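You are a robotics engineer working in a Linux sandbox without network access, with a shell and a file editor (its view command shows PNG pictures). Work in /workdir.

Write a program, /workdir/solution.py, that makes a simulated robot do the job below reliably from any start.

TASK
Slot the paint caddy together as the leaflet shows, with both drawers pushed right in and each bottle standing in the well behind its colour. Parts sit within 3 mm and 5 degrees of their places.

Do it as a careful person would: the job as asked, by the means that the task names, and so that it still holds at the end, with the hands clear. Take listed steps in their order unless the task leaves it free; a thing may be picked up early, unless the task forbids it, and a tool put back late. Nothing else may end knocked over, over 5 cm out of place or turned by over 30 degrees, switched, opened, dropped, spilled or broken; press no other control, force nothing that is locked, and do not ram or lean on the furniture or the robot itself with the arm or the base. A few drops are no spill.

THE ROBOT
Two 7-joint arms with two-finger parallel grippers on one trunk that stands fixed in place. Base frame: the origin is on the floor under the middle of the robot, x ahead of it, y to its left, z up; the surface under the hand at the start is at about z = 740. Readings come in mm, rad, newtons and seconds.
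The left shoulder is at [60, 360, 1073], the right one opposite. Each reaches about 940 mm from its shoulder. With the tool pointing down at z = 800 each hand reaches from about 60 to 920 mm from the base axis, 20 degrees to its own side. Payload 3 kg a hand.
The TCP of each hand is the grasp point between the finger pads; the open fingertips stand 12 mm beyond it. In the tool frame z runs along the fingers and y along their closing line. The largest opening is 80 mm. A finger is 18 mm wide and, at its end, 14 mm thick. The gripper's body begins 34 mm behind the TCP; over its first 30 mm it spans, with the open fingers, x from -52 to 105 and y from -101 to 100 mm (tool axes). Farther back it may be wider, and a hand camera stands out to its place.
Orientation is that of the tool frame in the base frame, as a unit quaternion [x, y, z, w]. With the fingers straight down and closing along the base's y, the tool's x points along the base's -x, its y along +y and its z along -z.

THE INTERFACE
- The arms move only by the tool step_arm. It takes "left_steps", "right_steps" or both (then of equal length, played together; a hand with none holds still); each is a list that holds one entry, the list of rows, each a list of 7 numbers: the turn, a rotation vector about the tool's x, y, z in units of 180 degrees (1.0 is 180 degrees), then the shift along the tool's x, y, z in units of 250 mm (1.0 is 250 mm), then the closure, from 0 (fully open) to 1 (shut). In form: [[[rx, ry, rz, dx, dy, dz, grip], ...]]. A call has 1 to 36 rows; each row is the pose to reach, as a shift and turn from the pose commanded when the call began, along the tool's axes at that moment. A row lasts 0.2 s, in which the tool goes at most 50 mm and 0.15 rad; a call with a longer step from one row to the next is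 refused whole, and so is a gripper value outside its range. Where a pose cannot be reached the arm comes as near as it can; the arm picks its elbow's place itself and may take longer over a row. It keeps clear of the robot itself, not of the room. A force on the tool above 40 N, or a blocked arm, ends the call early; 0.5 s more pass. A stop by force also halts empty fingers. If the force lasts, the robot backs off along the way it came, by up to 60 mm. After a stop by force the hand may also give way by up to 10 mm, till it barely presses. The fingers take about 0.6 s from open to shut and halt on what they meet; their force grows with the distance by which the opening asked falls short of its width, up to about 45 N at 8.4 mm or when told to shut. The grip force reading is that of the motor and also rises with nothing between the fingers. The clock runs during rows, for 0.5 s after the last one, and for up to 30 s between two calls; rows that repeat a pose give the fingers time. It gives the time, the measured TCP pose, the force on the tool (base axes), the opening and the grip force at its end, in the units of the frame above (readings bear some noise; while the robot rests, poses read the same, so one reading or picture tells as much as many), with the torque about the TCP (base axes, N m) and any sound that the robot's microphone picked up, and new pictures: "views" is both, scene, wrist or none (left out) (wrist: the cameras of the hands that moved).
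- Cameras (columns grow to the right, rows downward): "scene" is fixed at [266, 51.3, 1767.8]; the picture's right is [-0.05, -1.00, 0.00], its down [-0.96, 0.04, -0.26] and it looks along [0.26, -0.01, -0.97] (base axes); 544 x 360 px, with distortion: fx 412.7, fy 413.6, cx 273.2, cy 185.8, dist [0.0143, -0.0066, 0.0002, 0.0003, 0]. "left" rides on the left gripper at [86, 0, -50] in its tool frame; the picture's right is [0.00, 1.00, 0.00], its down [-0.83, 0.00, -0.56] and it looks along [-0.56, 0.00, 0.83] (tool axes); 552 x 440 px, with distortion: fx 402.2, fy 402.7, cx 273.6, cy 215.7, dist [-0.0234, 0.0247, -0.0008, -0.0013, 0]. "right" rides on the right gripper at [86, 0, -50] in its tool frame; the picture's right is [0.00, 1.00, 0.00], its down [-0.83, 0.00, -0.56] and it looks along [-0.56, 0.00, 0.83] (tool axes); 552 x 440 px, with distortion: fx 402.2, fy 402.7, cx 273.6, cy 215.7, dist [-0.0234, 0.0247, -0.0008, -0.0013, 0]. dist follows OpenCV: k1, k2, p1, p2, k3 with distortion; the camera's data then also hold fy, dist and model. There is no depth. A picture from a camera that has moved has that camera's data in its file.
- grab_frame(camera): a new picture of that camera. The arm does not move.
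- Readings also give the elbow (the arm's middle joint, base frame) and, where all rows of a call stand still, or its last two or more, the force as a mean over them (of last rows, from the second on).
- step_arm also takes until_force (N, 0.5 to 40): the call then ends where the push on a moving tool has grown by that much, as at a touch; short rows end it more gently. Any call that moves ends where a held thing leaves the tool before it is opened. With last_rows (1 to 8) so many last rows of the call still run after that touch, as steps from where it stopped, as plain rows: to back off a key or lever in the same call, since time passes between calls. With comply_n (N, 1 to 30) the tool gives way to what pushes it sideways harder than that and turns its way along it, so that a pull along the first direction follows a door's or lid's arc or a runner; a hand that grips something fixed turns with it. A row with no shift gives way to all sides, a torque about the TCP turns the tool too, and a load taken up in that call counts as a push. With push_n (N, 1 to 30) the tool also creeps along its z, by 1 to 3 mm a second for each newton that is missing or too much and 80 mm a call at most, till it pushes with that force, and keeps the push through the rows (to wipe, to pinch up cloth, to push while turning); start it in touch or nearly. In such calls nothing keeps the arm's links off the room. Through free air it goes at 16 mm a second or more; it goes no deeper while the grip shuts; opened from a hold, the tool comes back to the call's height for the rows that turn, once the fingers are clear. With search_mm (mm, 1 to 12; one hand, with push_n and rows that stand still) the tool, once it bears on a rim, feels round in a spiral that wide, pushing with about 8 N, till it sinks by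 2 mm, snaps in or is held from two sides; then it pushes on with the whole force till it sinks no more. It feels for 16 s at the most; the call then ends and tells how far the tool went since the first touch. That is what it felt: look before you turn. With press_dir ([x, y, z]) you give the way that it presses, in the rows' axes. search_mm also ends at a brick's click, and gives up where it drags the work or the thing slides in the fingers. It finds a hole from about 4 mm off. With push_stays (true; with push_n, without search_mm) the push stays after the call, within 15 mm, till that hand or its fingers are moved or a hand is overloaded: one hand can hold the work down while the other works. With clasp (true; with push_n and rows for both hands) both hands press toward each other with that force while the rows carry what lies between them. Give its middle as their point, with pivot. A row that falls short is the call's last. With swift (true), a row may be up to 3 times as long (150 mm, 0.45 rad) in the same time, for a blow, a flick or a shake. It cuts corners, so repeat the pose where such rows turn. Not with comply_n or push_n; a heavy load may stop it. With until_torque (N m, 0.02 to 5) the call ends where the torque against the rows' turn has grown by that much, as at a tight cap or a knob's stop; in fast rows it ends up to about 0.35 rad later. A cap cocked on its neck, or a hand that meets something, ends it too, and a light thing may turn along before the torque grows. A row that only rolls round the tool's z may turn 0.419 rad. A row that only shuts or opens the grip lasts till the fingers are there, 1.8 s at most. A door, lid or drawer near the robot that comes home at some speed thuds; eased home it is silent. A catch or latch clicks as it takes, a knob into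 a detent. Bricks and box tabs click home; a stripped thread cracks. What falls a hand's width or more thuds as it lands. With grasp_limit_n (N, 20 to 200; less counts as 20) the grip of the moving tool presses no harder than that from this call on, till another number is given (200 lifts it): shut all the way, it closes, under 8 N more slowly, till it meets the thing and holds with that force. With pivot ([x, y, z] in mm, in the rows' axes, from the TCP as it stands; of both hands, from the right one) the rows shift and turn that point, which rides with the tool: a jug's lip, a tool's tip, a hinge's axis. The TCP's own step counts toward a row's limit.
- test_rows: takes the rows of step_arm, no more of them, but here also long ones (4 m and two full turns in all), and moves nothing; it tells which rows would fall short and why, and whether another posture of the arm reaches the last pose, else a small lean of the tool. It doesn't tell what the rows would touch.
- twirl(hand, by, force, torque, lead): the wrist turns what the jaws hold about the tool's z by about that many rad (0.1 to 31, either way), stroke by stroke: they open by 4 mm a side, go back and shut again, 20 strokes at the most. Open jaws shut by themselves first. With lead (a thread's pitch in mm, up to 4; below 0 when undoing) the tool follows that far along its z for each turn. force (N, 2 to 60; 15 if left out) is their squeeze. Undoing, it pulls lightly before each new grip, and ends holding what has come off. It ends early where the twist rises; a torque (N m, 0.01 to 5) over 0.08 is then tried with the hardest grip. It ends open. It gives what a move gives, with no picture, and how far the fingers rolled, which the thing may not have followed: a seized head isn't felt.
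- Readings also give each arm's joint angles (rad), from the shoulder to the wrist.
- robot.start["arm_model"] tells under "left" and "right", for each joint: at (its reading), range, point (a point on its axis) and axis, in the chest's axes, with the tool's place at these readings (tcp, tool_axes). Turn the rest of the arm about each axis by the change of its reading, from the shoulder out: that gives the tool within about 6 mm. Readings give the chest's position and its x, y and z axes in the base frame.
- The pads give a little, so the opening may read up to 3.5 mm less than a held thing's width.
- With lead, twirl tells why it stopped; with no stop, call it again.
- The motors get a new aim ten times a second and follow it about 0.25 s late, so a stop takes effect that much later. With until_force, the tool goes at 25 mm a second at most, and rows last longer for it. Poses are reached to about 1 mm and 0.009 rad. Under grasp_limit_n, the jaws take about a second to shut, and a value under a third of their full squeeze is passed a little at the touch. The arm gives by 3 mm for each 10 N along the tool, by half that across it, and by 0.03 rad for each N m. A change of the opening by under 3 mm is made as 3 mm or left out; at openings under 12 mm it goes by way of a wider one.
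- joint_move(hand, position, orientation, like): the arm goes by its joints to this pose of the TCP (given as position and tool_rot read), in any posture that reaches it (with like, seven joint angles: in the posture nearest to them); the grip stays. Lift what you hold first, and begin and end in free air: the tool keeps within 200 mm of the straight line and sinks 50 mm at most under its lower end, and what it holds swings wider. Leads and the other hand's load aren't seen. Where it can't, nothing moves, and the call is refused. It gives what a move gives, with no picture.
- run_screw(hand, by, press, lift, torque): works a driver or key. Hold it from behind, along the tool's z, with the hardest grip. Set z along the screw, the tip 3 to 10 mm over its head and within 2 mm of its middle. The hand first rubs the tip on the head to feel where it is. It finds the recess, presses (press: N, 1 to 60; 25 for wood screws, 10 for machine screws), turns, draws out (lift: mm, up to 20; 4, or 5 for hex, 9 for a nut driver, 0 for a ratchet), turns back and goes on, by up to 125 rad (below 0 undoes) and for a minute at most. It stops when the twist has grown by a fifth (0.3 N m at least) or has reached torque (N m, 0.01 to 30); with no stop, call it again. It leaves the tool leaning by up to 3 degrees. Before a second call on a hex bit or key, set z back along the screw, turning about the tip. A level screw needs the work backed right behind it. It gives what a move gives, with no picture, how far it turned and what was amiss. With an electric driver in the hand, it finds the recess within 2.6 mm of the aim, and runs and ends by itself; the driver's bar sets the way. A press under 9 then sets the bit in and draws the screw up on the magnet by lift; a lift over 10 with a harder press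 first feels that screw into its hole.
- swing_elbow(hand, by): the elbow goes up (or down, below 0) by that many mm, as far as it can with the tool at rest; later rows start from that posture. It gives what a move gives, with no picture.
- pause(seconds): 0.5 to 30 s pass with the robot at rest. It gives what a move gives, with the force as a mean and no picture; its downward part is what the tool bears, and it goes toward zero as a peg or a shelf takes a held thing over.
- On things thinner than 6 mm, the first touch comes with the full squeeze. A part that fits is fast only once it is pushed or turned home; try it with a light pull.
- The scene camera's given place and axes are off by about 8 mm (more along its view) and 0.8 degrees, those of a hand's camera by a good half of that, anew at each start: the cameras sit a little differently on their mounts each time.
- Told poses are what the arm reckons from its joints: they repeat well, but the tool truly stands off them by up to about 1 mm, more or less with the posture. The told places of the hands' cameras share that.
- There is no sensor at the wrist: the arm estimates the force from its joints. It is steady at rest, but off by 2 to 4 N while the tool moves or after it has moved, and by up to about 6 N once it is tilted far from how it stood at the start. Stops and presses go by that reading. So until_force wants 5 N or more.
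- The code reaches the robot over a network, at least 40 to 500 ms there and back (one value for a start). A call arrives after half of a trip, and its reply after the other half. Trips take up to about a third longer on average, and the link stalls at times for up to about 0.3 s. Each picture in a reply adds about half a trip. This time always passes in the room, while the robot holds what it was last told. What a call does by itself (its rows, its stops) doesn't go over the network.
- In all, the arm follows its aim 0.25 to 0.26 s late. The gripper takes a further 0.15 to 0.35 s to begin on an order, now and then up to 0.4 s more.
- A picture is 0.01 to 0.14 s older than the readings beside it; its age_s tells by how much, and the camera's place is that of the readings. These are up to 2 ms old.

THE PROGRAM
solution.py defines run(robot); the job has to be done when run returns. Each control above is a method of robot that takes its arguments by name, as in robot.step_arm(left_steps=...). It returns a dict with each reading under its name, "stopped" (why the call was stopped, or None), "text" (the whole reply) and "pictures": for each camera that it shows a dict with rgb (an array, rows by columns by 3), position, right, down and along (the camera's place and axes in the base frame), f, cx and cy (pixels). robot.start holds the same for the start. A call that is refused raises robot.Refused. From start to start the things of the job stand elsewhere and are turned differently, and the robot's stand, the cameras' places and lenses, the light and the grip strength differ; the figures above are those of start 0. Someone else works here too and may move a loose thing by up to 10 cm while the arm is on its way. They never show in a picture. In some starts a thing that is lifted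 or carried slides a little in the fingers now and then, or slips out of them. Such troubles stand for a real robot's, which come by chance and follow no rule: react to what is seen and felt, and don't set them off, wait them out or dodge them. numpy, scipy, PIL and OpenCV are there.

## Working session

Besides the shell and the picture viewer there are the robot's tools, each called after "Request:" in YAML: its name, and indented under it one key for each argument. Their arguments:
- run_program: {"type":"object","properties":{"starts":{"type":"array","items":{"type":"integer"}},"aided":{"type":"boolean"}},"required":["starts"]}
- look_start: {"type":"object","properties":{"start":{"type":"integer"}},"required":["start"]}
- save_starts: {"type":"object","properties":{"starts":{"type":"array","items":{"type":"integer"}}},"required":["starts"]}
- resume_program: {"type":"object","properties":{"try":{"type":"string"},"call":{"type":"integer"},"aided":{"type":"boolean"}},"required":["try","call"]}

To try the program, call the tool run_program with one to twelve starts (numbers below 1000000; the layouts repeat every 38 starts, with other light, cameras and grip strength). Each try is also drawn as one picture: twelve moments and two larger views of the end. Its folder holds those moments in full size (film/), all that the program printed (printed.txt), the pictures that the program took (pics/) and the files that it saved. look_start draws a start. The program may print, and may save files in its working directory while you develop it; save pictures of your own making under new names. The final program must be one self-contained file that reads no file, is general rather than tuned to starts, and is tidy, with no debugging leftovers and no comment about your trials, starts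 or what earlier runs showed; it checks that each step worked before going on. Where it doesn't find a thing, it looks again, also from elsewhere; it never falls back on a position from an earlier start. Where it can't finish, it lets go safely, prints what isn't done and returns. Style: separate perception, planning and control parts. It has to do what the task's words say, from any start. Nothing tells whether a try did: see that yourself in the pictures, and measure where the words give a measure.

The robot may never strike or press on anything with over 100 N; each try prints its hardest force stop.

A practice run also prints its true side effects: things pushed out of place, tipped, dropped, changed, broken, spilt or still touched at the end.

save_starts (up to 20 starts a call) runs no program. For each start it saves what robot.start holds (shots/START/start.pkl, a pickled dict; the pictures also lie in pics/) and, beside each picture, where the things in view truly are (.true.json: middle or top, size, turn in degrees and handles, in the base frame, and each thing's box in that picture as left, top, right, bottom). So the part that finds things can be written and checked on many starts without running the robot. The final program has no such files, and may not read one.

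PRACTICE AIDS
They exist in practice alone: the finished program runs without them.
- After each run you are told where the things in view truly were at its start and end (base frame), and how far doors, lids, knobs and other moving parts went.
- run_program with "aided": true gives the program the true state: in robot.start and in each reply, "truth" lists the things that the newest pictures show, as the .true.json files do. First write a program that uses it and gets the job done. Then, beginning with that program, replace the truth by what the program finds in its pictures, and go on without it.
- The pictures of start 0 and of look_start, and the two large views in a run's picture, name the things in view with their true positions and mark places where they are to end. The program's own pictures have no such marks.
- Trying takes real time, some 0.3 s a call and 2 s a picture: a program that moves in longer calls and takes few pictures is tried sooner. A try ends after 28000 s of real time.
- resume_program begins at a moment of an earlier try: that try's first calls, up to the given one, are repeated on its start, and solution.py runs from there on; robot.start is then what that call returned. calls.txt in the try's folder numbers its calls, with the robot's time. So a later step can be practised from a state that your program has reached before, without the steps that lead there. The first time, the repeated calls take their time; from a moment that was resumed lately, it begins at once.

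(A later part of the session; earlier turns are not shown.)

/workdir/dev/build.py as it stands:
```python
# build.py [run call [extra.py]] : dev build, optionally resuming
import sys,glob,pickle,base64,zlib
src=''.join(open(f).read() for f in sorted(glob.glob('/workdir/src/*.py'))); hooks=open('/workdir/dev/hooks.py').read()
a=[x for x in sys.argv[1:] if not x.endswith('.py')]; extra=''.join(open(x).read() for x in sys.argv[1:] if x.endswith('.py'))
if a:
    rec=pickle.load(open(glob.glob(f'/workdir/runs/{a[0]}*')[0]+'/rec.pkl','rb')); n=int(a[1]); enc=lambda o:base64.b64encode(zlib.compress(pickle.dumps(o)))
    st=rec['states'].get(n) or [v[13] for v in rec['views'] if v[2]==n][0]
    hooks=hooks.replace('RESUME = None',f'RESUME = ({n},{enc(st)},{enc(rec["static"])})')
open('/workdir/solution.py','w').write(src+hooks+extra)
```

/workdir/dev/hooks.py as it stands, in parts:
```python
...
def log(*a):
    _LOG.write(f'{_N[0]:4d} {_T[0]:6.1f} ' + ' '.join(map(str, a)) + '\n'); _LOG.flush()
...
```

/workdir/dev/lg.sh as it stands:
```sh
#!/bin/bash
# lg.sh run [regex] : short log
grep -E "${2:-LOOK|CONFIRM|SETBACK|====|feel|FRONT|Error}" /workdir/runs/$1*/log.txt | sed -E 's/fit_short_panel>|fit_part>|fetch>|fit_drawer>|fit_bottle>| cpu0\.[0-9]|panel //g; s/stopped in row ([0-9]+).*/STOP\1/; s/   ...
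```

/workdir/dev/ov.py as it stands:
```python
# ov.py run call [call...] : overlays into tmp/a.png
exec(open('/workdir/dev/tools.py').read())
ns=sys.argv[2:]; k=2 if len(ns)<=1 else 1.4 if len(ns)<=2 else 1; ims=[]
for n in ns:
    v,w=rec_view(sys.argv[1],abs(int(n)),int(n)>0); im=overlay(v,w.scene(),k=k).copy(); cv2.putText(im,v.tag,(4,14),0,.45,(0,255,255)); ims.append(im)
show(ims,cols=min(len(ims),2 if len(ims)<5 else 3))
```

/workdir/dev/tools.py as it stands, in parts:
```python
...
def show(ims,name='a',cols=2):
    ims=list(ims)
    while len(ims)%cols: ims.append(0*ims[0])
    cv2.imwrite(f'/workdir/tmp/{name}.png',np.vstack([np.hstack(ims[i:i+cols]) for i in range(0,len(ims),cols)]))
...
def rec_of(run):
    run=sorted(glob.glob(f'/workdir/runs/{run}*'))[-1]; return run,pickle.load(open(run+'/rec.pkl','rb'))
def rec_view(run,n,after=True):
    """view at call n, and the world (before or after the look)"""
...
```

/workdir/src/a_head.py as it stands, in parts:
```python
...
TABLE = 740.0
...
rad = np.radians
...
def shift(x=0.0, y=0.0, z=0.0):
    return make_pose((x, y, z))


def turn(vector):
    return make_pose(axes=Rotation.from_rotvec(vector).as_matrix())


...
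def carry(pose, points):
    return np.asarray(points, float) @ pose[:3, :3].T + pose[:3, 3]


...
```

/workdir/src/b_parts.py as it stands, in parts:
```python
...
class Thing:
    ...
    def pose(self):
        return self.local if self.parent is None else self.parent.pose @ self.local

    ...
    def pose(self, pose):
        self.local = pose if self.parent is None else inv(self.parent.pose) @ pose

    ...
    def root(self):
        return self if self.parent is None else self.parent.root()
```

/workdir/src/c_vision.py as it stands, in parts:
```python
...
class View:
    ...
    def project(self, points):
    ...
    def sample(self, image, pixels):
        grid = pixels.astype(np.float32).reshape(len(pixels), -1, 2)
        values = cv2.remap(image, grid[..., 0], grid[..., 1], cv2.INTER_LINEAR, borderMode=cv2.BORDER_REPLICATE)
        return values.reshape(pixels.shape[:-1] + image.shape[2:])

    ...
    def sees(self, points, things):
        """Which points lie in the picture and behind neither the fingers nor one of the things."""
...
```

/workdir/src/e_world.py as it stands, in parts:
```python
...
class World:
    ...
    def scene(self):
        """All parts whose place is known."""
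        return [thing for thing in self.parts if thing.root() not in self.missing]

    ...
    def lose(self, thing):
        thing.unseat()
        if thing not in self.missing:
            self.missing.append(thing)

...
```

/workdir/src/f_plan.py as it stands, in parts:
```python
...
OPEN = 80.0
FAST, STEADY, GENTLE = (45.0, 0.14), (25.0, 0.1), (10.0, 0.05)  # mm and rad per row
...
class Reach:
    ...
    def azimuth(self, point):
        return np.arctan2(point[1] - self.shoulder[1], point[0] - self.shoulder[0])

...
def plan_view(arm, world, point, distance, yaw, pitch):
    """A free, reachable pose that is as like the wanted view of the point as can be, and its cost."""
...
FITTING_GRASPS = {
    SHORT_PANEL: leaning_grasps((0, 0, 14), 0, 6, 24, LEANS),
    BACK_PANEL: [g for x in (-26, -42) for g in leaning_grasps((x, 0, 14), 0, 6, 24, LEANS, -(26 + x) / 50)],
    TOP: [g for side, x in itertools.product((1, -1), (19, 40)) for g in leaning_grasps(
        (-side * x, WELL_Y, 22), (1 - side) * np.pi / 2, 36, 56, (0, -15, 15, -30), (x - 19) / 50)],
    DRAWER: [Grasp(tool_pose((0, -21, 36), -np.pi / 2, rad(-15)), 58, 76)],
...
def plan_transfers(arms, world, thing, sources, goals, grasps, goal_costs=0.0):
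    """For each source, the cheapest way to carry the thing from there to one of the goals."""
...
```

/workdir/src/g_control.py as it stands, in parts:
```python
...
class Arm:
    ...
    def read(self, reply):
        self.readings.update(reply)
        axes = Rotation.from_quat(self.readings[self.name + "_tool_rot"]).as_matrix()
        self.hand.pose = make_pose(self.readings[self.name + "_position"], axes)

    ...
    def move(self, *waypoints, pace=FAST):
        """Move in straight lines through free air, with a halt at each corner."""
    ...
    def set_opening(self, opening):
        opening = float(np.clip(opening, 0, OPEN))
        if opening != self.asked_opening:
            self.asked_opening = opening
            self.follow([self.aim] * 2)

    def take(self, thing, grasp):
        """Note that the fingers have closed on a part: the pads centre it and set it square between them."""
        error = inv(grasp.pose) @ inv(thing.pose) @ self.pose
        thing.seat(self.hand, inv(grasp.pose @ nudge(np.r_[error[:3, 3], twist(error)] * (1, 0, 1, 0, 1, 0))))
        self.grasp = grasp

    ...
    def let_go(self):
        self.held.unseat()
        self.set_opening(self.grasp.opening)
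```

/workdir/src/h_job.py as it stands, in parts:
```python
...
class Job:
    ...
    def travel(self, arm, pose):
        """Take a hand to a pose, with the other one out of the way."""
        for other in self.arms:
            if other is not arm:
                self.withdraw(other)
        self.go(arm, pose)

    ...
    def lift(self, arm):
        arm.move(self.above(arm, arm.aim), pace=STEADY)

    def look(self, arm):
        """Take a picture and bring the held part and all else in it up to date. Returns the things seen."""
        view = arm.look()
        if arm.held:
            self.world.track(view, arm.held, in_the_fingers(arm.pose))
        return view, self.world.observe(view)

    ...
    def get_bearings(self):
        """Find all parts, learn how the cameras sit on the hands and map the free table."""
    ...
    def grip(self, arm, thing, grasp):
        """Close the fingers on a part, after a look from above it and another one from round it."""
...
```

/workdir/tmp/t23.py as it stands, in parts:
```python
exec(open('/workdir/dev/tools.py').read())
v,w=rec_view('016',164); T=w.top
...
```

View /workdir/tmp/a.png

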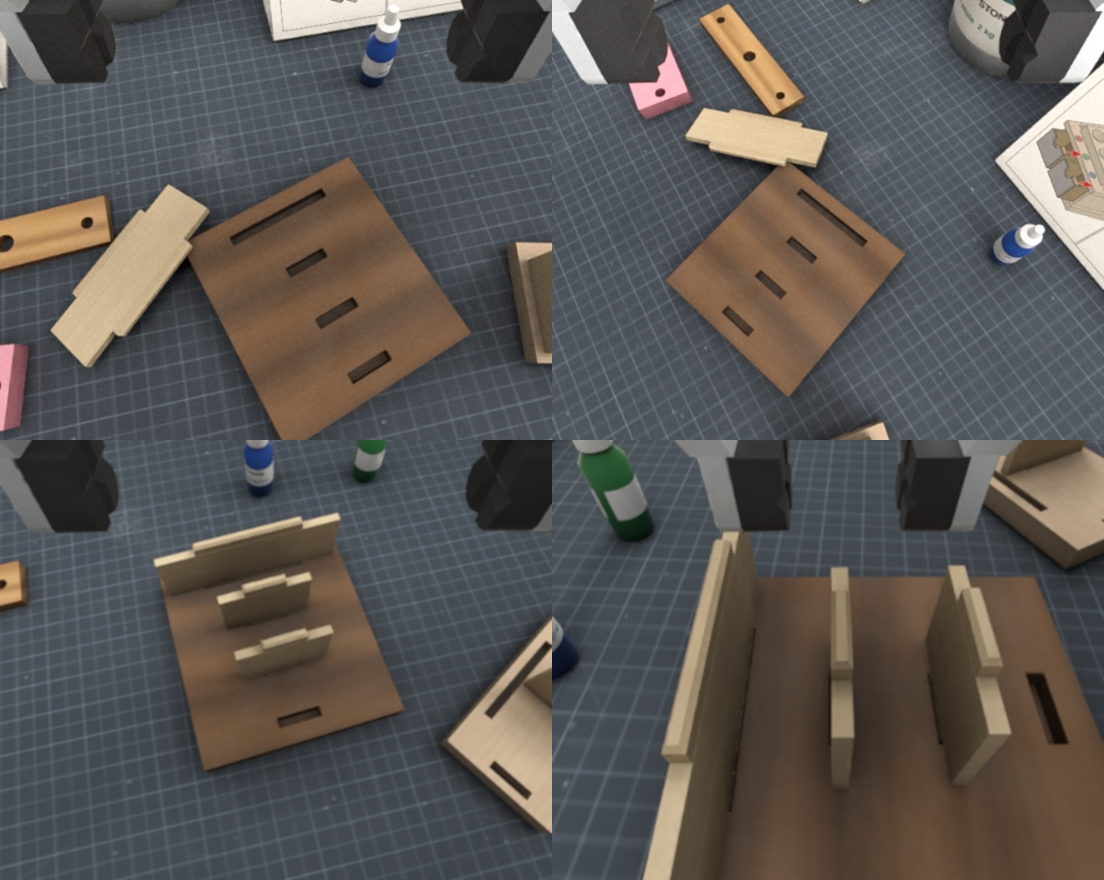

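```bash
cd /workdir; dev/lg.sh 017_start2 'HELD|SETBACK|slot_in>feel|CONFIRM' 250 | sed -E 's/(drawer|[a-z]+ bottle|holder|top):[0-9.]+\/[0-9.]+ //g; s/ +/ /g' | cut -c1-170 | sed -n '13,34p;50,75p'
```

```text
 92 151.1 l LOOK slot_in>hover base:0.8/0.2 HELD back d=[-0.15 0.1 -0.17] r=[ 0.22 -0.18 -0.09] sup=[ 0.91 70. ] 
 99 158.9 l LOOK slot_in>line_up base:0.1/0.1 HELD back d=[ 0.17 -0.01 -0. ] r=[-0.11 0.12 0.06] sup=[ 0.83 70. ] 
 106 165.1 l LOOK slot_in>line_up base:0.0/0.1 HELD back d=[-0.08 -0.04 0.07] r=[-0.07 -0.05 -0.01] sup=[ 0.86 70. ] 
 107 167.0 l slot_in>feel 4 [656.3, 14.6, 791.1] F [-3, 0, -1] w 5.6 STOP4
 110 169.8 CONFIRM back True [-0.43 -0.1 -0.18] [-0.06 -0.18 -0.06] [ 0.96 46. ]
 122 193.4 r LOOK slot_in>hover HELD top d=[0.03 0.1 0.08] r=[-0.2 -0.13 0.25] sup=[ 0.91 245. ] 
 124 196.9 r LOOK slot_in>hover>find_missing>view_point HELD top d=[-0.01 -0.17 -0. ] r=[ 0.13 0.07 -0.03] sup=[ 0.96 245. ] missing ['base']
 126 201.6 r LOOK slot_in>hover>find_missing>view_point HELD top d=[0.01 0.16 0.1 ] r=[-0.14 0.04 0.09] sup=[ 0.94 245. ] missing ['base']
 128 209.0 r LOOK slot_in>hover>find_missing>view_point HELD top d=[-0.2 -0.14 -0.42] r=[-0.02 -0.21 -0.04] sup=[ 1. 243.] missing ['base']
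 128 209.0 SETBACK slot_in>hover>need the base is not to be seen
 131 218.2 r LOOK recover>set_down HELD top d=[0.23 0.37 0.51] r=[-0.1 0.23 -0.01] sup=[ 0.98 245. ] missing ['base']
 150 252.8 r LOOK slot_in>hover HELD top d=[-0.26 0.17 0.18] r=[-0.11 -0.06 0.06] sup=[ 0.89 245. ] 
 152 256.4 r LOOK slot_in>hover>find_missing>view_point HELD top d=[-0.05 0. -0.2 ] r=[-0.04 -0.15 0.01] sup=[ 0.95 245. ] missing ['base']
 154 261.0 r LOOK slot_in>hover>find_missing>view_point HELD top d=[0.1 0.02 0.3 ] r=[-0.01 0.22 0.01] sup=[ 0.92 245. ] missing ['base']
 156 268.4 r LOOK slot_in>hover>find_missing>view_point HELD top d=[-0.21 -0.07 -0.41] r=[-0.04 -0.2 -0.03] sup=[ 1. 245.] missing ['base']
 156 268.4 SETBACK slot_in>hover>need the base is not to be seen
 159 278.1 r LOOK recover>set_down HELD top d=[0.01 0.17 0.11] r=[ 0.03 0.01 -0.06] sup=[ 0.94 245. ] missing ['base']
 173 304.6 SETBACK pick>grip the top has been moved
 188 332.8 r LOOK slot_in>hover base:0.9/0.9 HELD top d=[ 0.16 -0.12 0.18] r=[ 0.09 -0.04 0.09] sup=[ 0.92 251. ] 
 191 335.7 r LOOK slot_in>line_up base:0.7/0.3 HELD top d=[-0.03 0.26 0.13] r=[-0.01 0.05 -0.03] sup=[ 0.92 250. ] 
 192 337.4 r slot_in>feel 4 [616.4, -27.4, 822.5] F [2, 2, 2] w 36.0 
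 195 340.0 CONFIRM top True [-0. -0. -0.01] [-0.04 0.01 0.02] [ 0.95 543. ]
 301 523.2 r slot_in>feel 5 [622.4, -49.8, 861.0] F [1, 0, 1] w 23.1 STOP5
 302 524.2 SETBACK slot_in the blue bottle does not go in
 306 536.4 r LOOK recover>set_down base:0.2/0.3 HELD blue bottle d=[-0.23 0.29 0.44] r=[0.09 0.36 0.03] sup=[ 0.88 56. ] 
 322 565.3 r LOOK slot_in>hover base:0.6/0.5 HELD blue bottle d=[-0.22 -0.07 -0.12] r=[-0.07 -0.4 -0.02] sup=[ 0.83 58. ] 
 324 567.0 r LOOK slot_in>line_up base:0.4/0.0 HELD blue bottle d=[ 0.09 -0.01 -0.18] r=[-0.01 -0.19 -0. ] sup=[ 0.86 58. ] 
 325 568.9 r slot_in>feel 5 [621.5, -47.7, 859.8] F [2, 2, 3] w 23.1 
 328 571.7 CONFIRM blue bottle True [0.41 0.08 0.02] [-0.02 0.19 -0. ] [ 0.89 88. ]
 340 593.5 l LOOK slot_in>hover base:1.0/0.1 HELD green bottle d=[-0.77 0.06 -0.53] r=[-0.04 -1.03 -0. ] sup=[ 0.81 52. ] 
 342 596.1 l LOOK slot_in>line_up base:0.3/0.0 HELD green bottle d=[-0.4 0.03 -0.42] r=[-0.01 -0.72 -0. ] sup=[ 0.8 50. ] 
 343 598.2 l slot_in>feel 5 [623.5, -10.0, 858.4] F [0, 0, -1] w 23.1 STOP5
 346 601.0 CONFIRM green bottle True [0.18 0.29 0.23] [-0.24 0.15 -0. ] [ 0.84 87. ]
 356 621.2 l LOOK slot_in>hover base:1.1/0.1 HELD red bottle d=[-2.6 -0.2 0.68] r=[ 0.03 -2.74 -0.02] sup=[ 0.94 62. ] 
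 360 626.1 l LOOK slot_in>line_up base:0.4/0.1 HELD red bottle d=[-0. -0.03 0.09] r=[ 0.02 -0.15 -0.01] sup=[ 0.84 62. ] 
 361 627.8 l slot_in>feel 5 [625.7, 27.8, 873.6] F [-2, 1, 0] w 23.1 STOP4
 365 630.8 l LOOK slot_in>line_up base:0.2/0.1 HELD red bottle d=[ 0.46 0.21 -0.64] r=[ 0.02 1.49 -0.01] sup=[ 0.77 62. ] 
 367 632.1 l LOOK slot_in>line_up base:0.2/0.0 HELD red bottle d=[ 0.93 -0.62 -0.24] r=[ 0.51 1.42 -0.29] sup=[ 0.81 62. ] 
 370 634.5 l LOOK slot_in>line_up base:0.1/0.0 HELD red bottle d=[-0.07 0.06 0.03] r=[ 0.01 -0.11 -0.01] sup=[ 0.84 62. ] 
 371 636.3 l slot_in>feel 5 [626.2, 28.6, 873.3] F [-2, -1, 1] w 23.1 STOP4
 374 638.3 l LOOK slot_in>line_up base:0.2/0.1 HELD red bottle d=[ 0.58 -0.16 -0.66] r=[ 0.04 1.26 -0.02] sup=[ 0.85 62. ] 
 376 639.6 l LOOK slot_in>line_up base:0.1/0.0 HELD red bottle d=[ 0.35 -0.03 -0.12] r=[ 0.05 0.6 -0.03] sup=[ 0.85 62. ] 
 377 641.4 l slot_in>feel 5 [626.2, 30.4, 872.8] F [-2, -1, 1] w 23.1 STOP4
 380 643.4 l LOOK slot_in>line_up base:0.3/0.0 HELD red bottle d=[ 0.32 -0.42 -0.86] r=[-0.05 1.64 0.04] sup=[ 0.71 59. ] 
 382 644.7 l LOOK slot_in>line_up base:0.4/0.0 HELD red bottle d=[ 0.05 -0.13 -0.01] r=[-0.07 1.04 0.05] sup=[ 0.83 60. ] 
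 384 646.1 l LOOK slot_in>line_up base:0.2/0.0 HELD red bottle d=[0.14 0.02 0.02] r=[-0.02 0.45 0.01] sup=[ 0.82 61. ] 
 385 647.9 l slot_in>feel 6 [627.1, 31.3, 873.1] F [0, 1, 0] w 22.8 STOP5
 386 648.9 SETBACK slot_in the red bottle does not go in
```

```bash
cd /workdir; python dev/ov.py 017_start2 122 124 356 360 376 384; dev/lg.sh 017_start2 . | grep -E "^ ?(9[3-9]|10[0-6]|12[0-2]) " | cut -c1-110
```

```text
 93 154.0 l slot_in>line_up>move 10 [656.6, 13.4, 804.2] F [-1, 2, -1] w 5.6 
 94 154.9 l slot_in>line_up>settle>move 2 [656.9, 14.5, 804.2] F [-2, 1, 0] w 5.6 
 95 155.9 l slot_in>line_up>settle>move 2 [656.6, 13.5, 804.3] F [-3, 0, -2] w 5.6 
 96 156.9 l slot_in>line_up>settle>move 2 [656.2, 14.7, 804.3] F [-2, 2, -1] w 5.6 
 97 157.9 l slot_in>line_up>settle>move 2 [657.0, 14.3, 804.4] F [1, 2, -2] w 5.6 
 98 158.9 l slot_in>line_up>settle>move 2 [656.0, 13.5, 803.5] F [-1, 2, -2] w 5.6 
 99 158.9 l LOOK slot_in>line_up base:0.1/0.1 HELD back d=[ 0.17 -0.01 -0. ] r=[-0.11 0.12 0.06] sup=[ 0.83 70
 100 160.1 l slot_in>line_up>move 2 [656.1, 13.6, 803.5] F [1, 0, -2] w 5.6 
 101 161.1 l slot_in>line_up>settle>move 2 [656.8, 14.7, 804.5] F [1, 2, -2] w 5.6 
 102 162.1 l slot_in>line_up>settle>move 2 [656.4, 13.6, 804.4] F [0, 1, -2] w 5.6 
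 103 163.1 l slot_in>line_up>settle>move 2 [657.0, 14.4, 803.4] F [-1, 1, -2] w 5.6 
 104 164.1 l slot_in>line_up>settle>move 2 [656.8, 13.4, 804.3] F [-1, 1, -2] w 5.6 
 105 165.1 l slot_in>line_up>settle>move 2 [656.3, 14.7, 804.3] F [0, 0, -3] w 5.6 
 106 165.1 l LOOK slot_in>line_up base:0.0/0.1 HELD back d=[-0.08 -0.04 0.07] r=[-0.07 -0.05 -0.01] sup=[ 0.86
 120 190.2 r pick>lift>move 7 [841.2, -205.1, 905.9] F [1, 0, -1] w 35.6 
 121 193.4 r hover>travel>go>move 13 [617.2, -27.9, 907.3] F [1, 0, -1] w 35.6 
 122 193.4 r LOOK slot_in>hover drawer:0.4/0.2 green bottle:0.9/0.0 blue bottle:0.9/0.0 HELD top d=[0.03 0.1 0
```

View /workdir/tmp/a.png

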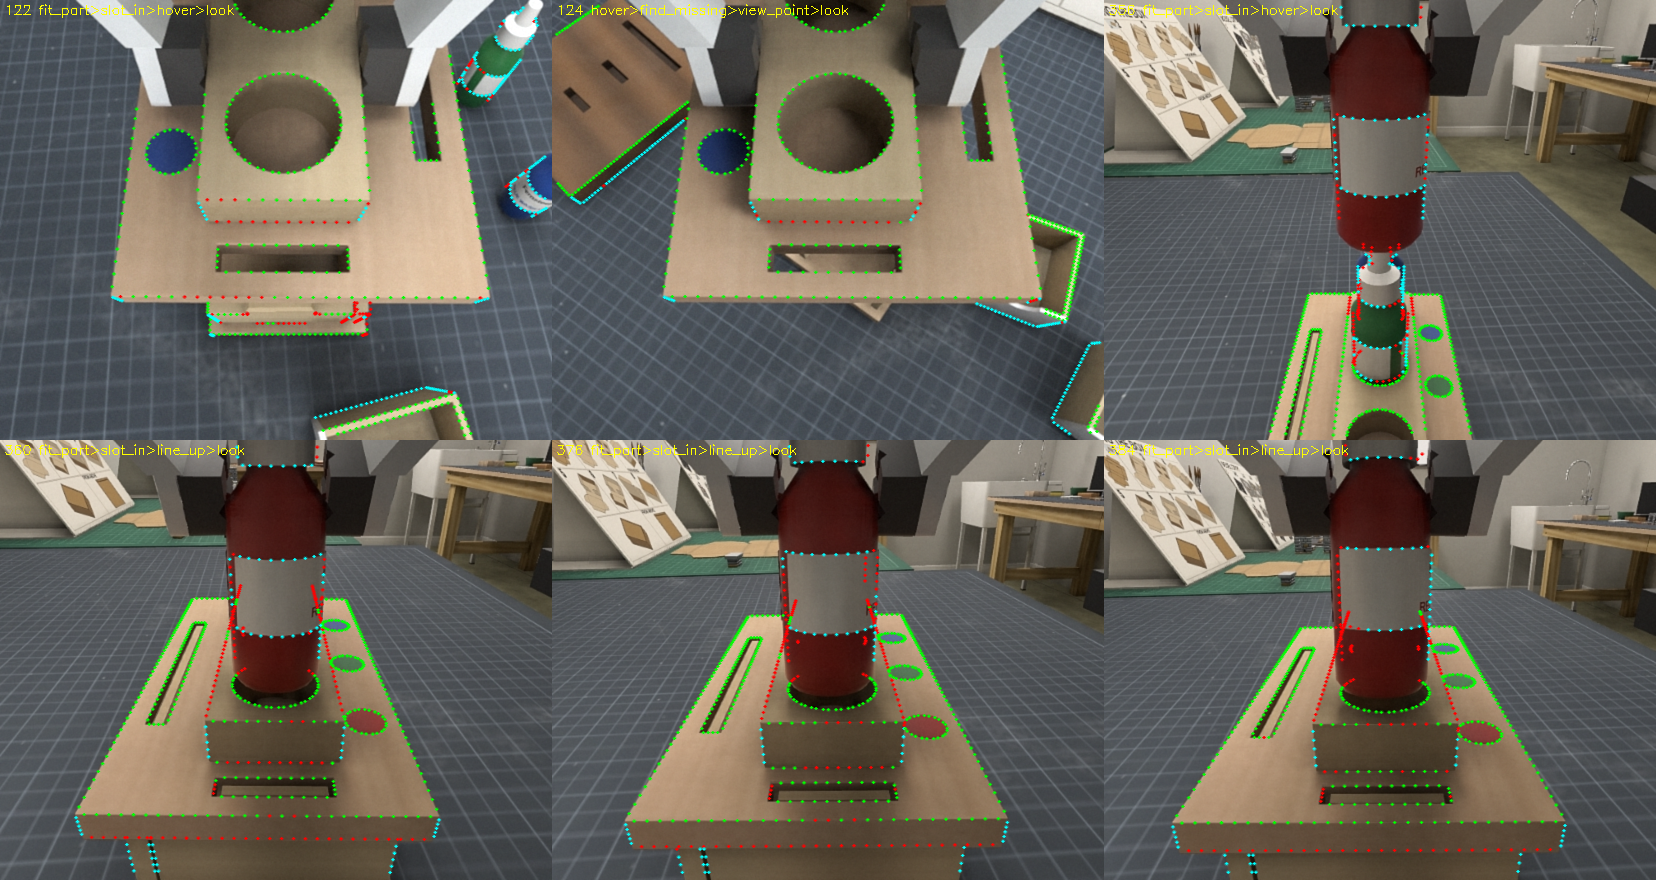

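```bash
cd /workdir; cat > dev/drops.py <<'EOF'

def TEST(job):
    job.get_bearings(); w = job.world; rng = np.random.default_rng(int(w.base.pose[0, 3] * 10))
    order = [w.panels[k] for k in rng.permutation(4)] + w.drawers[:1] + w.bottles + [w.top]
    for thing in order:
        try:
            if thing.root() in w.missing: continue
            plan = plan_transfers(job.arms, w, thing, [thing.pose], [thing.pose], FITTING_GRASPS[thing.shape])[0]
            if plan.arm is None or plan.cost > 5: continue
            arm = plan.arm; thing.pose = plan.source
            job.grip(arm, thing, plan.grasp); arm.take(thing, plan.grasp)
            arm.move(shift(z=12) @ arm.aim, pace=GENTLE)
            a = rng.uniform(0, 6.3); r = rng.uniform(2, 6)
            tilt = turn(np.r_[rng.normal(size=2), 0] * (0.02 if thing.shape.kind == 'panel' else 0.15))
            arm.move(shift(r * np.cos(a), r * np.sin(a), rng.uniform(35, 75)) @ arm.aim @ tilt, pace=STEADY)
            arm.let_go(); w.lose(thing); log('DROP', w.parts.index(thing), thing.name); job.lift(arm)
            point = np.r_[thing.pose[:2, 3], TABLE]; thing.pose = shift(*point)
            for distance, yaw in ((330, 0), (330, 70), (330, -70)):
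                arms = [plan_view(a, w, point, distance, a.reach.azimuth(point) + rad(yaw), rad(-15)) for a in job.arms]
                k = int(np.argmin([c + (a is not arm) for a, (_, c) in zip(job.arms, arms)])); job.arms[k].set_opening(OPEN)
                job.travel(job.arms[k], arms[k][0]); job.arms[k].look(); _VIEWS[-1][1] += f' DROP {w.parts.index(thing)}'
        except Setback:
            for a in job.arms:
                if a.held: w.lose(a.held)
                a.set_opening(max(a.opening, 24)); job.lift(a)
EOF
python dev/build.py dev/drops.py
```

```text
(no output)
```

Request:
run_program:
  starts: [0,5,7,8,10]
  aided: true

```text
start 0: the program ran to its end; ended at 313 s after 192 calls; force stops 0; side effects: none; picture: runs/018_start0/film.png
truly, at the start (base frame, mm): slotted caddy base middle [506.0, 57.0, 748.0], turned -8.0 degrees; short upright panel middle [533.0, 224.0, 778.0], turned -55.0 degrees; short upright panel middle [567.0, 248.0, 778.0], turned -55.0 degrees; short upright panel middle [602.0, 272.0, 778.0], turned -55.0 degrees; long back panel middle [636.0, 296.0, 778.0], turned -55.0 degrees; caddy top middle [711.0, -199.0, 751.0], turned -86.0 degrees; small caddy drawer middle [451.0, -110.0, 761.0], turned 26.0 degrees; small caddy drawer middle [578.0, -227.0, 761.0], turned -92.0 degrees; sealed red wash middle [664.0, 25.0, 779.0], turned -91.0 degrees; sealed green wash middle [718.0, -76.0, 779.0], turned 150.0 degrees; sealed blue wash middle [622.0, -53.0, 779.0], turned -6.0 degrees; panel holder middle [585.0, 260.0, 748.0], turned -55.0 degrees; pink mould half middle [580.0, 510.0, 749.0], turned -97.0 degrees; clamp bar middle [680.0, 475.0, 745.0], turned -87.0 degrees
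truly, at the end (base frame, mm): slotted caddy base middle [506.0, 57.0, 748.0], turned -8.0 degrees; short upright panel middle [485.0, 207.0, 743.0], turned -52.0 degrees; short upright panel middle [531.0, 301.0, 789.0], turned 120.0 degrees; short upright panel middle [601.0, 272.0, 778.0], turned -55.0 degrees; long back panel middle [671.0, 300.0, 754.0], turned -55.0 degrees; caddy top middle [709.0, -197.0, 751.0], turned -87.0 degrees; small caddy drawer middle [451.0, -110.0, 761.0], turned 26.0 degrees; small caddy drawer middle [610.0, -241.0, 761.0], turned -52.0 degrees; sealed red wash middle [757.0, 127.0, 752.0], turned 57.0 degrees; sealed green wash middle [640.0, -35.0, 752.0], turned -156.0 degrees; sealed blue wash middle [537.0, -90.0, 752.0], turned 73.0 degrees; paint caddy leaflet middle [895.0, 25.0, 873.0], turned -86.0 degrees; pink mould half middle [580.0, 510.0, 749.0], turned -97.0 degrees; fresh square cast middle [950.0, -370.0, 746.0], turned 84.0 degrees; clamp bar middle [680.0, 475.0, 745.0], turned -87.0 degrees; panel holder middle [585.0, 260.0, 748.0], turned -55.0 degrees
truly, parts that move: brown box left side turns from 90 (shut) to 0 (open) degrees: -0 at the start, -0 to -0 on the way, -0 at the end

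start 5: the program ran to its end; ended at 301 s after 161 calls; force stops 0; side effects: none; picture: runs/018_start5/film.png
truly, at the start (base frame, mm): slotted caddy base middle [634.0, -100.0, 748.0], turned -127.0 degrees; short upright panel middle [608.0, 110.0, 778.0], turned -83.0 degrees; short upright panel middle [649.0, 115.0, 778.0], turned -83.0 degrees; short upright panel middle [691.0, 120.0, 778.0], turned -83.0 degrees; long back panel middle [733.0, 125.0, 778.0], turned -83.0 degrees; caddy top middle [756.0, -434.0, 751.0], turned -47.0 degrees; small caddy drawer middle [472.0, -178.0, 761.0], turned -105.0 degrees; small caddy drawer middle [451.0, -340.0, 761.0], turned -129.0 degrees; sealed red wash middle [617.0, -301.0, 779.0], turned -61.0 degrees; sealed green wash middle [673.0, -308.0, 779.0], turned 155.0 degrees; sealed blue wash middle [455.0, -1.0, 779.0], turned 20.0 degrees; panel holder middle [670.0, 118.0, 748.0], turned -83.0 degrees; clamp bar middle [680.0, 325.0, 745.0], turned -87.0 degrees; pink mould half middle [580.0, 360.0, 749.0], turned -97.0 degrees; sealed casting stone tub middle [950.0, 205.0, 813.0], turned -98.0 degrees
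truly, at the end (base frame, mm): slotted caddy base middle [634.0, -100.0, 748.0], turned -127.0 degrees; short upright panel middle [629.0, 114.0, 759.0], turned -80.0 degrees; short upright panel middle [657.0, 52.0, 789.0], turned 101.0 degrees; short upright panel middle [682.0, 119.0, 778.0], turned -83.0 degrees; long back panel middle [710.0, 121.0, 770.0], turned -83.0 degrees; caddy top middle [767.0, -422.0, 751.0], turned -38.0 degrees; small caddy drawer middle [472.0, -178.0, 761.0], turned -105.0 degrees; small caddy drawer middle [451.0, -340.0, 761.0], turned -129.0 degrees; sealed red wash middle [549.0, -317.0, 752.0], turned -82.0 degrees; sealed green wash middle [664.0, -264.0, 752.0], turned -165.0 degrees; sealed blue wash middle [452.0, -28.0, 752.0], turned -13.0 degrees; fresh square cast middle [950.0, -520.0, 746.0], turned 84.0 degrees; paint caddy leaflet middle [930.0, -113.0, 873.0], turned -90.0 degrees; pink mould half middle [580.0, 360.0, 749.0], turned -97.0 degrees; mould clamp base middle [625.0, 540.0, 774.0], turned -90.0 degrees

start 7: the program ran to its end; ended at 327 s after 193 calls; force stops 0; side effects: none; picture: runs/018_start7/film.png
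truly, at the start (base frame, mm): slotted caddy base middle [533.0, 19.0, 748.0], turned -38.0 degrees; short upright panel middle [574.0, 196.0, 778.0], turned -86.0 degrees; short upright panel middle [615.0, 199.0, 778.0], turned -86.0 degrees; short upright panel middle [657.0, 202.0, 778.0], turned -86.0 degrees; long back panel middle [699.0, 205.0, 778.0], turned -86.0 degrees; caddy top middle [710.0, -285.0, 751.0], turned -111.0 degrees; small caddy drawer middle [560.0, -139.0, 761.0], turned -56.0 degrees; small caddy drawer middle [583.0, -262.0, 761.0], turned -120.0 degrees; sealed red wash middle [733.0, 63.0, 779.0], turned 131.0 degrees; sealed green wash middle [497.0, 139.0, 779.0], turned 19.0 degrees; sealed blue wash middle [755.0, 128.0, 779.0], turned 99.0 degrees; panel holder middle [636.0, 201.0, 748.0], turned -86.0 degrees; pink mould half middle [580.0, 460.0, 749.0], turned -97.0 degrees; clamp bar middle [680.0, 425.0, 745.0], turned -87.0 degrees; paint caddy leaflet middle [905.0, -70.0, 873.0], turned -93.0 degrees
truly, at the end (base frame, mm): slotted caddy base middle [533.0, 19.0, 748.0], turned -38.0 degrees; short upright panel middle [629.0, 85.0, 743.0], turned 123.0 degrees; short upright panel middle [622.0, 187.0, 759.0], turned -90.0 degrees; short upright panel middle [657.0, 202.0, 778.0], turned -87.0 degrees; long back panel middle [745.0, 254.0, 752.0], turned -63.0 degrees; caddy top middle [712.0, -288.0, 751.0], turned -111.0 degrees; small caddy drawer middle [560.0, -139.0, 761.0], turned -56.0 degrees; small caddy drawer middle [582.0, -259.0, 761.0], turned -125.0 degrees; sealed red wash middle [681.0, 79.0, 752.0], turned 48.0 degrees; sealed blue wash middle [799.0, 43.0, 752.0], turned 167.0 degrees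; paint caddy leaflet middle [905.0, -70.0, 873.0], turned -93.0 degrees; fresh square cast middle [950.0, -420.0, 746.0], turned 84.0 degrees

start 8: the program ran to its end; ended at 313 s after 172 calls; force stops 0; side effects: none; picture: runs/018_start8/film.png
truly, at the start (base frame, mm): slotted caddy base middle [669.0, -67.0, 748.0], turned -10.0 degrees; short upright panel middle [602.0, 105.0, 778.0], turned -67.0 degrees; short upright panel middle [641.0, 121.0, 778.0], turned -67.0 degrees; short upright panel middle [679.0, 137.0, 778.0], turned -67.0 degrees; long back panel middle [718.0, 153.0, 778.0], turned -67.0 degrees; caddy top middle [739.0, -317.0, 751.0], turned -77.0 degrees; small caddy drawer middle [496.0, -185.0, 761.0], turned 180.0 degrees; small caddy drawer middle [573.0, -428.0, 761.0], turned -76.0 degrees; sealed red wash middle [686.0, -167.0, 779.0], turned -160.0 degrees; sealed green wash middle [530.0, -66.0, 779.0], turned 165.0 degrees; sealed blue wash middle [784.0, -121.0, 779.0], turned -105.0 degrees; pink mould half middle [580.0, 360.0, 749.0], turned -97.0 degrees; panel holder middle [660.0, 129.0, 748.0], turned -67.0 degrees; clamp bar middle [680.0, 325.0, 745.0], turned -87.0 degrees
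truly, at the end (base frame, mm): slotted caddy base middle [669.0, -67.0, 748.0], turned -10.0 degrees; short upright panel middle [578.0, 96.0, 754.0], turned -67.0 degrees; short upright panel middle [644.0, 121.0, 778.0], turned -68.0 degrees; short upright panel middle [673.0, 134.0, 778.0], turned -68.0 degrees; long back panel middle [699.0, 147.0, 771.0], turned -68.0 degrees; caddy top middle [740.0, -313.0, 751.0], turned -78.0 degrees; small caddy drawer middle [478.0, -167.0, 761.0], turned 175.0 degrees; small caddy drawer middle [573.0, -428.0, 761.0], turned -76.0 degrees; sealed red wash middle [726.0, -198.0, 752.0], turned 40.0 degrees; sealed green wash middle [525.0, -60.0, 779.0], turned 165.0 degrees; sealed blue wash middle [778.0, -150.0, 752.0], turned -21.0 degrees; paint caddy leaflet middle [929.0, -130.0, 873.0], turned -90.0 degrees; fresh square cast middle [950.0, -520.0, 746.0], turned 84.0 degrees; blue mould half middle [580.0, 710.0, 749.0], turned -85.0 degrees

start 10: the program ran to its end; ended at 287 s after 172 calls; force stops 0; side effects: none; picture: runs/018_start10/film.png
truly, at the start (base frame, mm): slotted caddy base middle [723.0, -113.0, 748.0], turned -88.0 degrees; short upright panel middle [606.0, 134.0, 778.0], turned -90.0 degrees; short upright panel middle [648.0, 134.0, 778.0], turned -90.0 degrees; short upright panel middle [690.0, 134.0, 778.0], turned -90.0 degrees; long back panel middle [732.0, 135.0, 778.0], turned -90.0 degrees; caddy top middle [766.0, -425.0, 751.0], turned -82.0 degrees; small caddy drawer middle [539.0, -273.0, 761.0], turned 33.0 degrees; small caddy drawer middle [624.0, -436.0, 761.0], turned 173.0 degrees; sealed red wash middle [807.0, -80.0, 779.0],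 turned -28.0 degrees; sealed green wash middle [508.0, -151.0, 779.0], turned 36.0 degrees; sealed blue wash middle [630.0, 20.0, 779.0], turned 137.0 degrees; panel holder middle [669.0, 134.0, 748.0], turned -90.0 degrees; pink mould half middle [630.0, 360.0, 749.0], turned -97.0 degrees; clamp bar middle [730.0, 325.0, 745.0], turned -87.0 degrees
truly, at the end (base frame, mm): slotted caddy base middle [723.0, -113.0, 748.0], turned -88.0 degrees; short upright panel middle [594.0, 134.0, 777.0], turned -90.0 degrees; short upright panel middle [657.0, 138.0, 759.0], turned -89.0 degrees; short upright panel middle [699.0, 134.0, 778.0], turned -90.0 degrees; long back panel middle [732.0, 135.0, 778.0], turned -90.0 degrees; caddy top middle [767.0, -427.0, 751.0], turned -86.0 degrees; small caddy drawer middle [539.0, -273.0, 761.0], turned 33.0 degrees; small caddy drawer middle [658.0, -446.0, 761.0], turned -134.0 degrees; sealed red wash middle [816.0, -74.0, 779.0], turned -29.0 degrees; sealed green wash middle [541.0, -127.0, 752.0], turned -70.0 degrees; sealed blue wash middle [686.0, 24.0, 752.0], turned 96.0 degrees; paint caddy leaflet middle [971.0, -152.0, 873.0], turned -92.0 degrees; fresh square cast middle [1000.0, -520.0, 746.0], turned 84.0 degrees; pink mould half middle [630.0, 360.0, 749.0], turned -97.0 degrees
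```

```bash
cd /workdir; cat > tmp/t24.py <<'EOF'
exec(open('/workdir/dev/tools.py').read())
ims=[]
for s in (0,5,7,8,10):
    run=f'018_start{s}'; path,rec=rec_of(run); seen=set()
    for r in rec['views']:
        if 'DROP' in r[1]:
            k=int(r[1].split()[-1])
            if k>=8 and k not in seen:
                seen.add(k); v,w=rec_view(run,r[2]); im=v.rgb.astype(np.uint8)[::-1,::-1,::-1][50:390,100:450]; im=cv2.resize(im,None,fx=.8,fy=.8,interpolation=cv2.INTER_AREA).copy()
                cv2.putText(im,f'{s}:{k} c{r[2]}',(4,14),0,.5,(0,255,255)); ims.append(im)
show(ims,cols=5)
EOF
python tmp/t24.py
```

```text
(no output)
```

View /workdir/tmp/a.png

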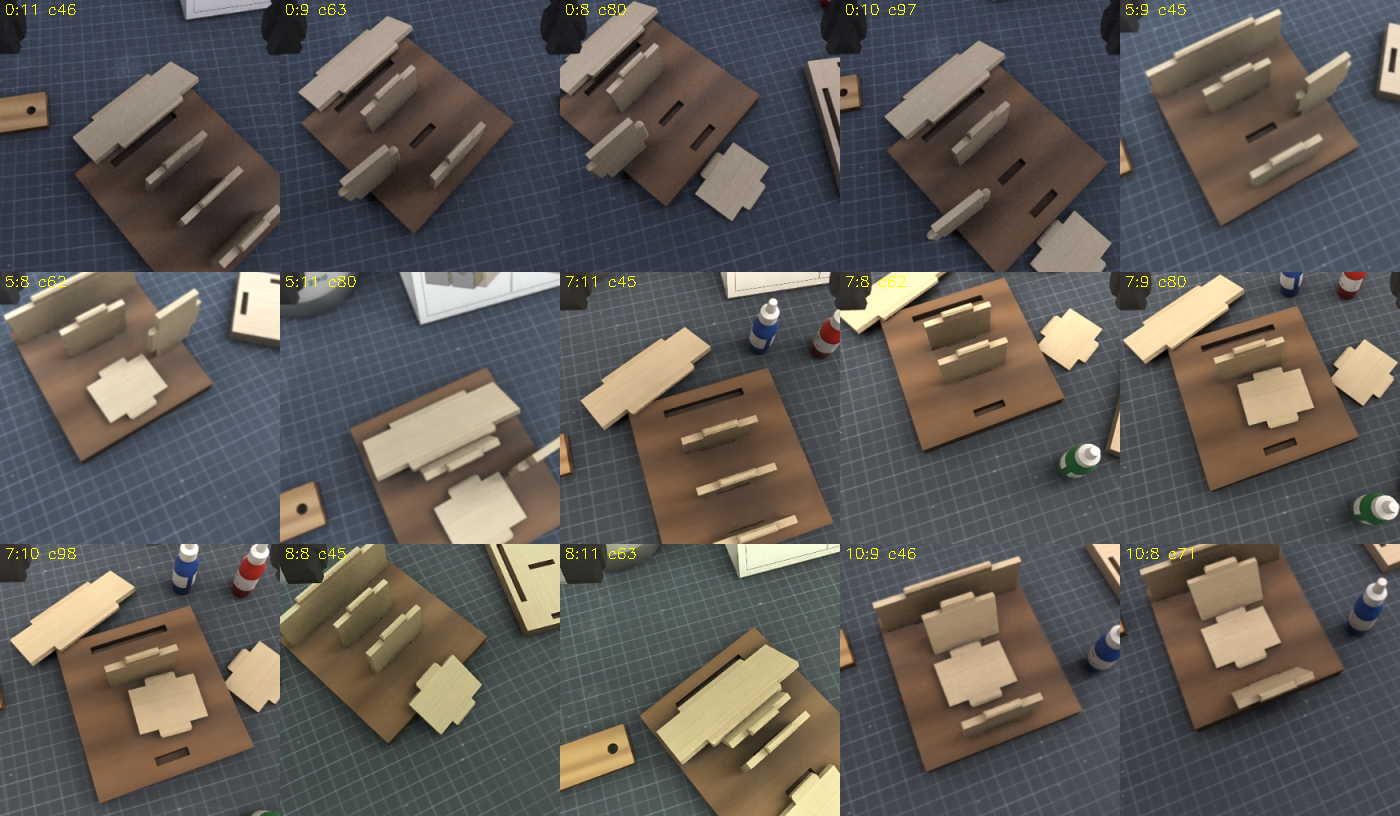

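```bash
cd /workdir; cat > tmp/t25.py <<'EOF'
exec(open('/workdir/dev/tools.py').read())
for s in (0,5,7,8,10):
    run=f'018_start{s}'; path,rec=rec_of(run)
    for hand in ('left','right'):
        acc={}
        for r in rec['views']:
            if r[2]<45 and r[0]==hand:
                v,w=rec_view(run,r[2]); 
                if w.missing: v0,w=rec_view(run,[x[2] for x in rec['views'] if x[2]>31][0],False)
                v.mount.error,v.mount.cast=[(x[9],x[10]) for x in rec['views'] if x[0]==hand][-1] if [x for x in rec['views'] if x[0]==hand][-1][10] is not None else (v.mount.error,None)
                for name,t,P in [('holder',w.holder,[(x,y,16) for x in(-60,-45,45,60) for y in range(-70,71,10)]),('base',w.base,[(x,y,16) for x in(-40,-25,25,40) for y in range(-30,21,10)]),('baseside',w.base,[(x,y,8) for x in range(-60,61,10) for y in (-43.2,43.2)]),('pface',w.panels[3],[(x,y,z) for x in range(-60,61,10) for y in(-3.2,3.2) for z in(-12,0,12)]),('ptop',w.panels[3],[(x,0,22.2) for x in(-60,-50,50,60)]),('drawer',w.drawers[0],[(x,y,z) for x in(-29.2,29.2) for y in(-20,0,20) for z in(10,20,30)])]:
                    Q=carry(t.pose,P); k=v.sees(Q,w.scene())
                    if k.any(): acc.setdefault(name,[]).extend(v.sample(v.tint,v.project(Q[k])[None])[0])
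        print(s,hand[0],' | '.join('%s r%.2f..%.2f s%.2f..%.2f'%(n,*np.percentile(np.array(a)[:,0],(5,95)),*np.percentile(np.array(a)[:,0]+np.array(a)[:,1],(5,95))) for n,a in sorted(acc.items()) if n in('holder','base','pface','ptop')))
EOF
python tmp/t25.py
```

```text
0 l base r0.20..0.22 s-0.07..-0.04 | holder r0.28..0.35 s-0.06..0.03 | pface r0.21..0.24 s-0.11..-0.06 | ptop r0.17..0.19 s-0.12..-0.09
0 r base r0.19..0.21 s-0.06..-0.04 | holder r0.30..0.32 s-0.00..0.01
5 l base r0.12..0.19 s-0.11..-0.06 | holder r0.26..0.34 s-0.03..0.02 | pface r0.21..0.24 s-0.12..-0.08 | ptop r0.12..0.19 s-0.13..-0.10
5 r base r0.17..0.20 s-0.07..-0.05 | holder r0.26..0.34 s-0.04..0.02 | pface r0.22..0.24 s-0.12..-0.07 | ptop r0.15..0.18 s-0.10..-0.08
7 l base r0.11..0.20 s-0.12..-0.05 | holder r0.28..0.35 s-0.04..0.01 | pface r0.15..0.24 s-0.14..-0.06 | ptop r0.17..0.19 s-0.13..-0.09
7 r base r0.18..0.21 s-0.07..-0.04 | holder r0.28..0.34 s-0.03..0.01 | pface r0.22..0.25 s-0.11..-0.07 | ptop r0.17..0.18 s-0.10..-0.10
8 l base r0.12..0.17 s-0.08..-0.06 | holder r0.28..0.35 s-0.04..0.01 | pface r0.20..0.23 s-0.13..-0.08 | ptop r0.12..0.18 s-0.11..-0.09
8 r base r0.13..0.20 s-0.08..-0.06 | holder r0.26..0.35 s-0.04..0.01 | pface r0.21..0.23 s-0.10..-0.08 | ptop r0.16..0.16 s-0.10..-0.10
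10 l base r0.18..0.19 s-0.07..-0.06 | holder r0.27..0.34 s-0.05..0.02 | pface r0.19..0.26 s-0.12..-0.08 | ptop r0.15..0.18 s-0.11..-0.09
10 r base r0.19..0.21 s-0.06..-0.04 | holder r0.26..0.34 s-0.04..0.03 | pface r0.22..0.27 s-0.12..-0.06 | ptop r0.16..0.19 s-0.10..-0.09
```

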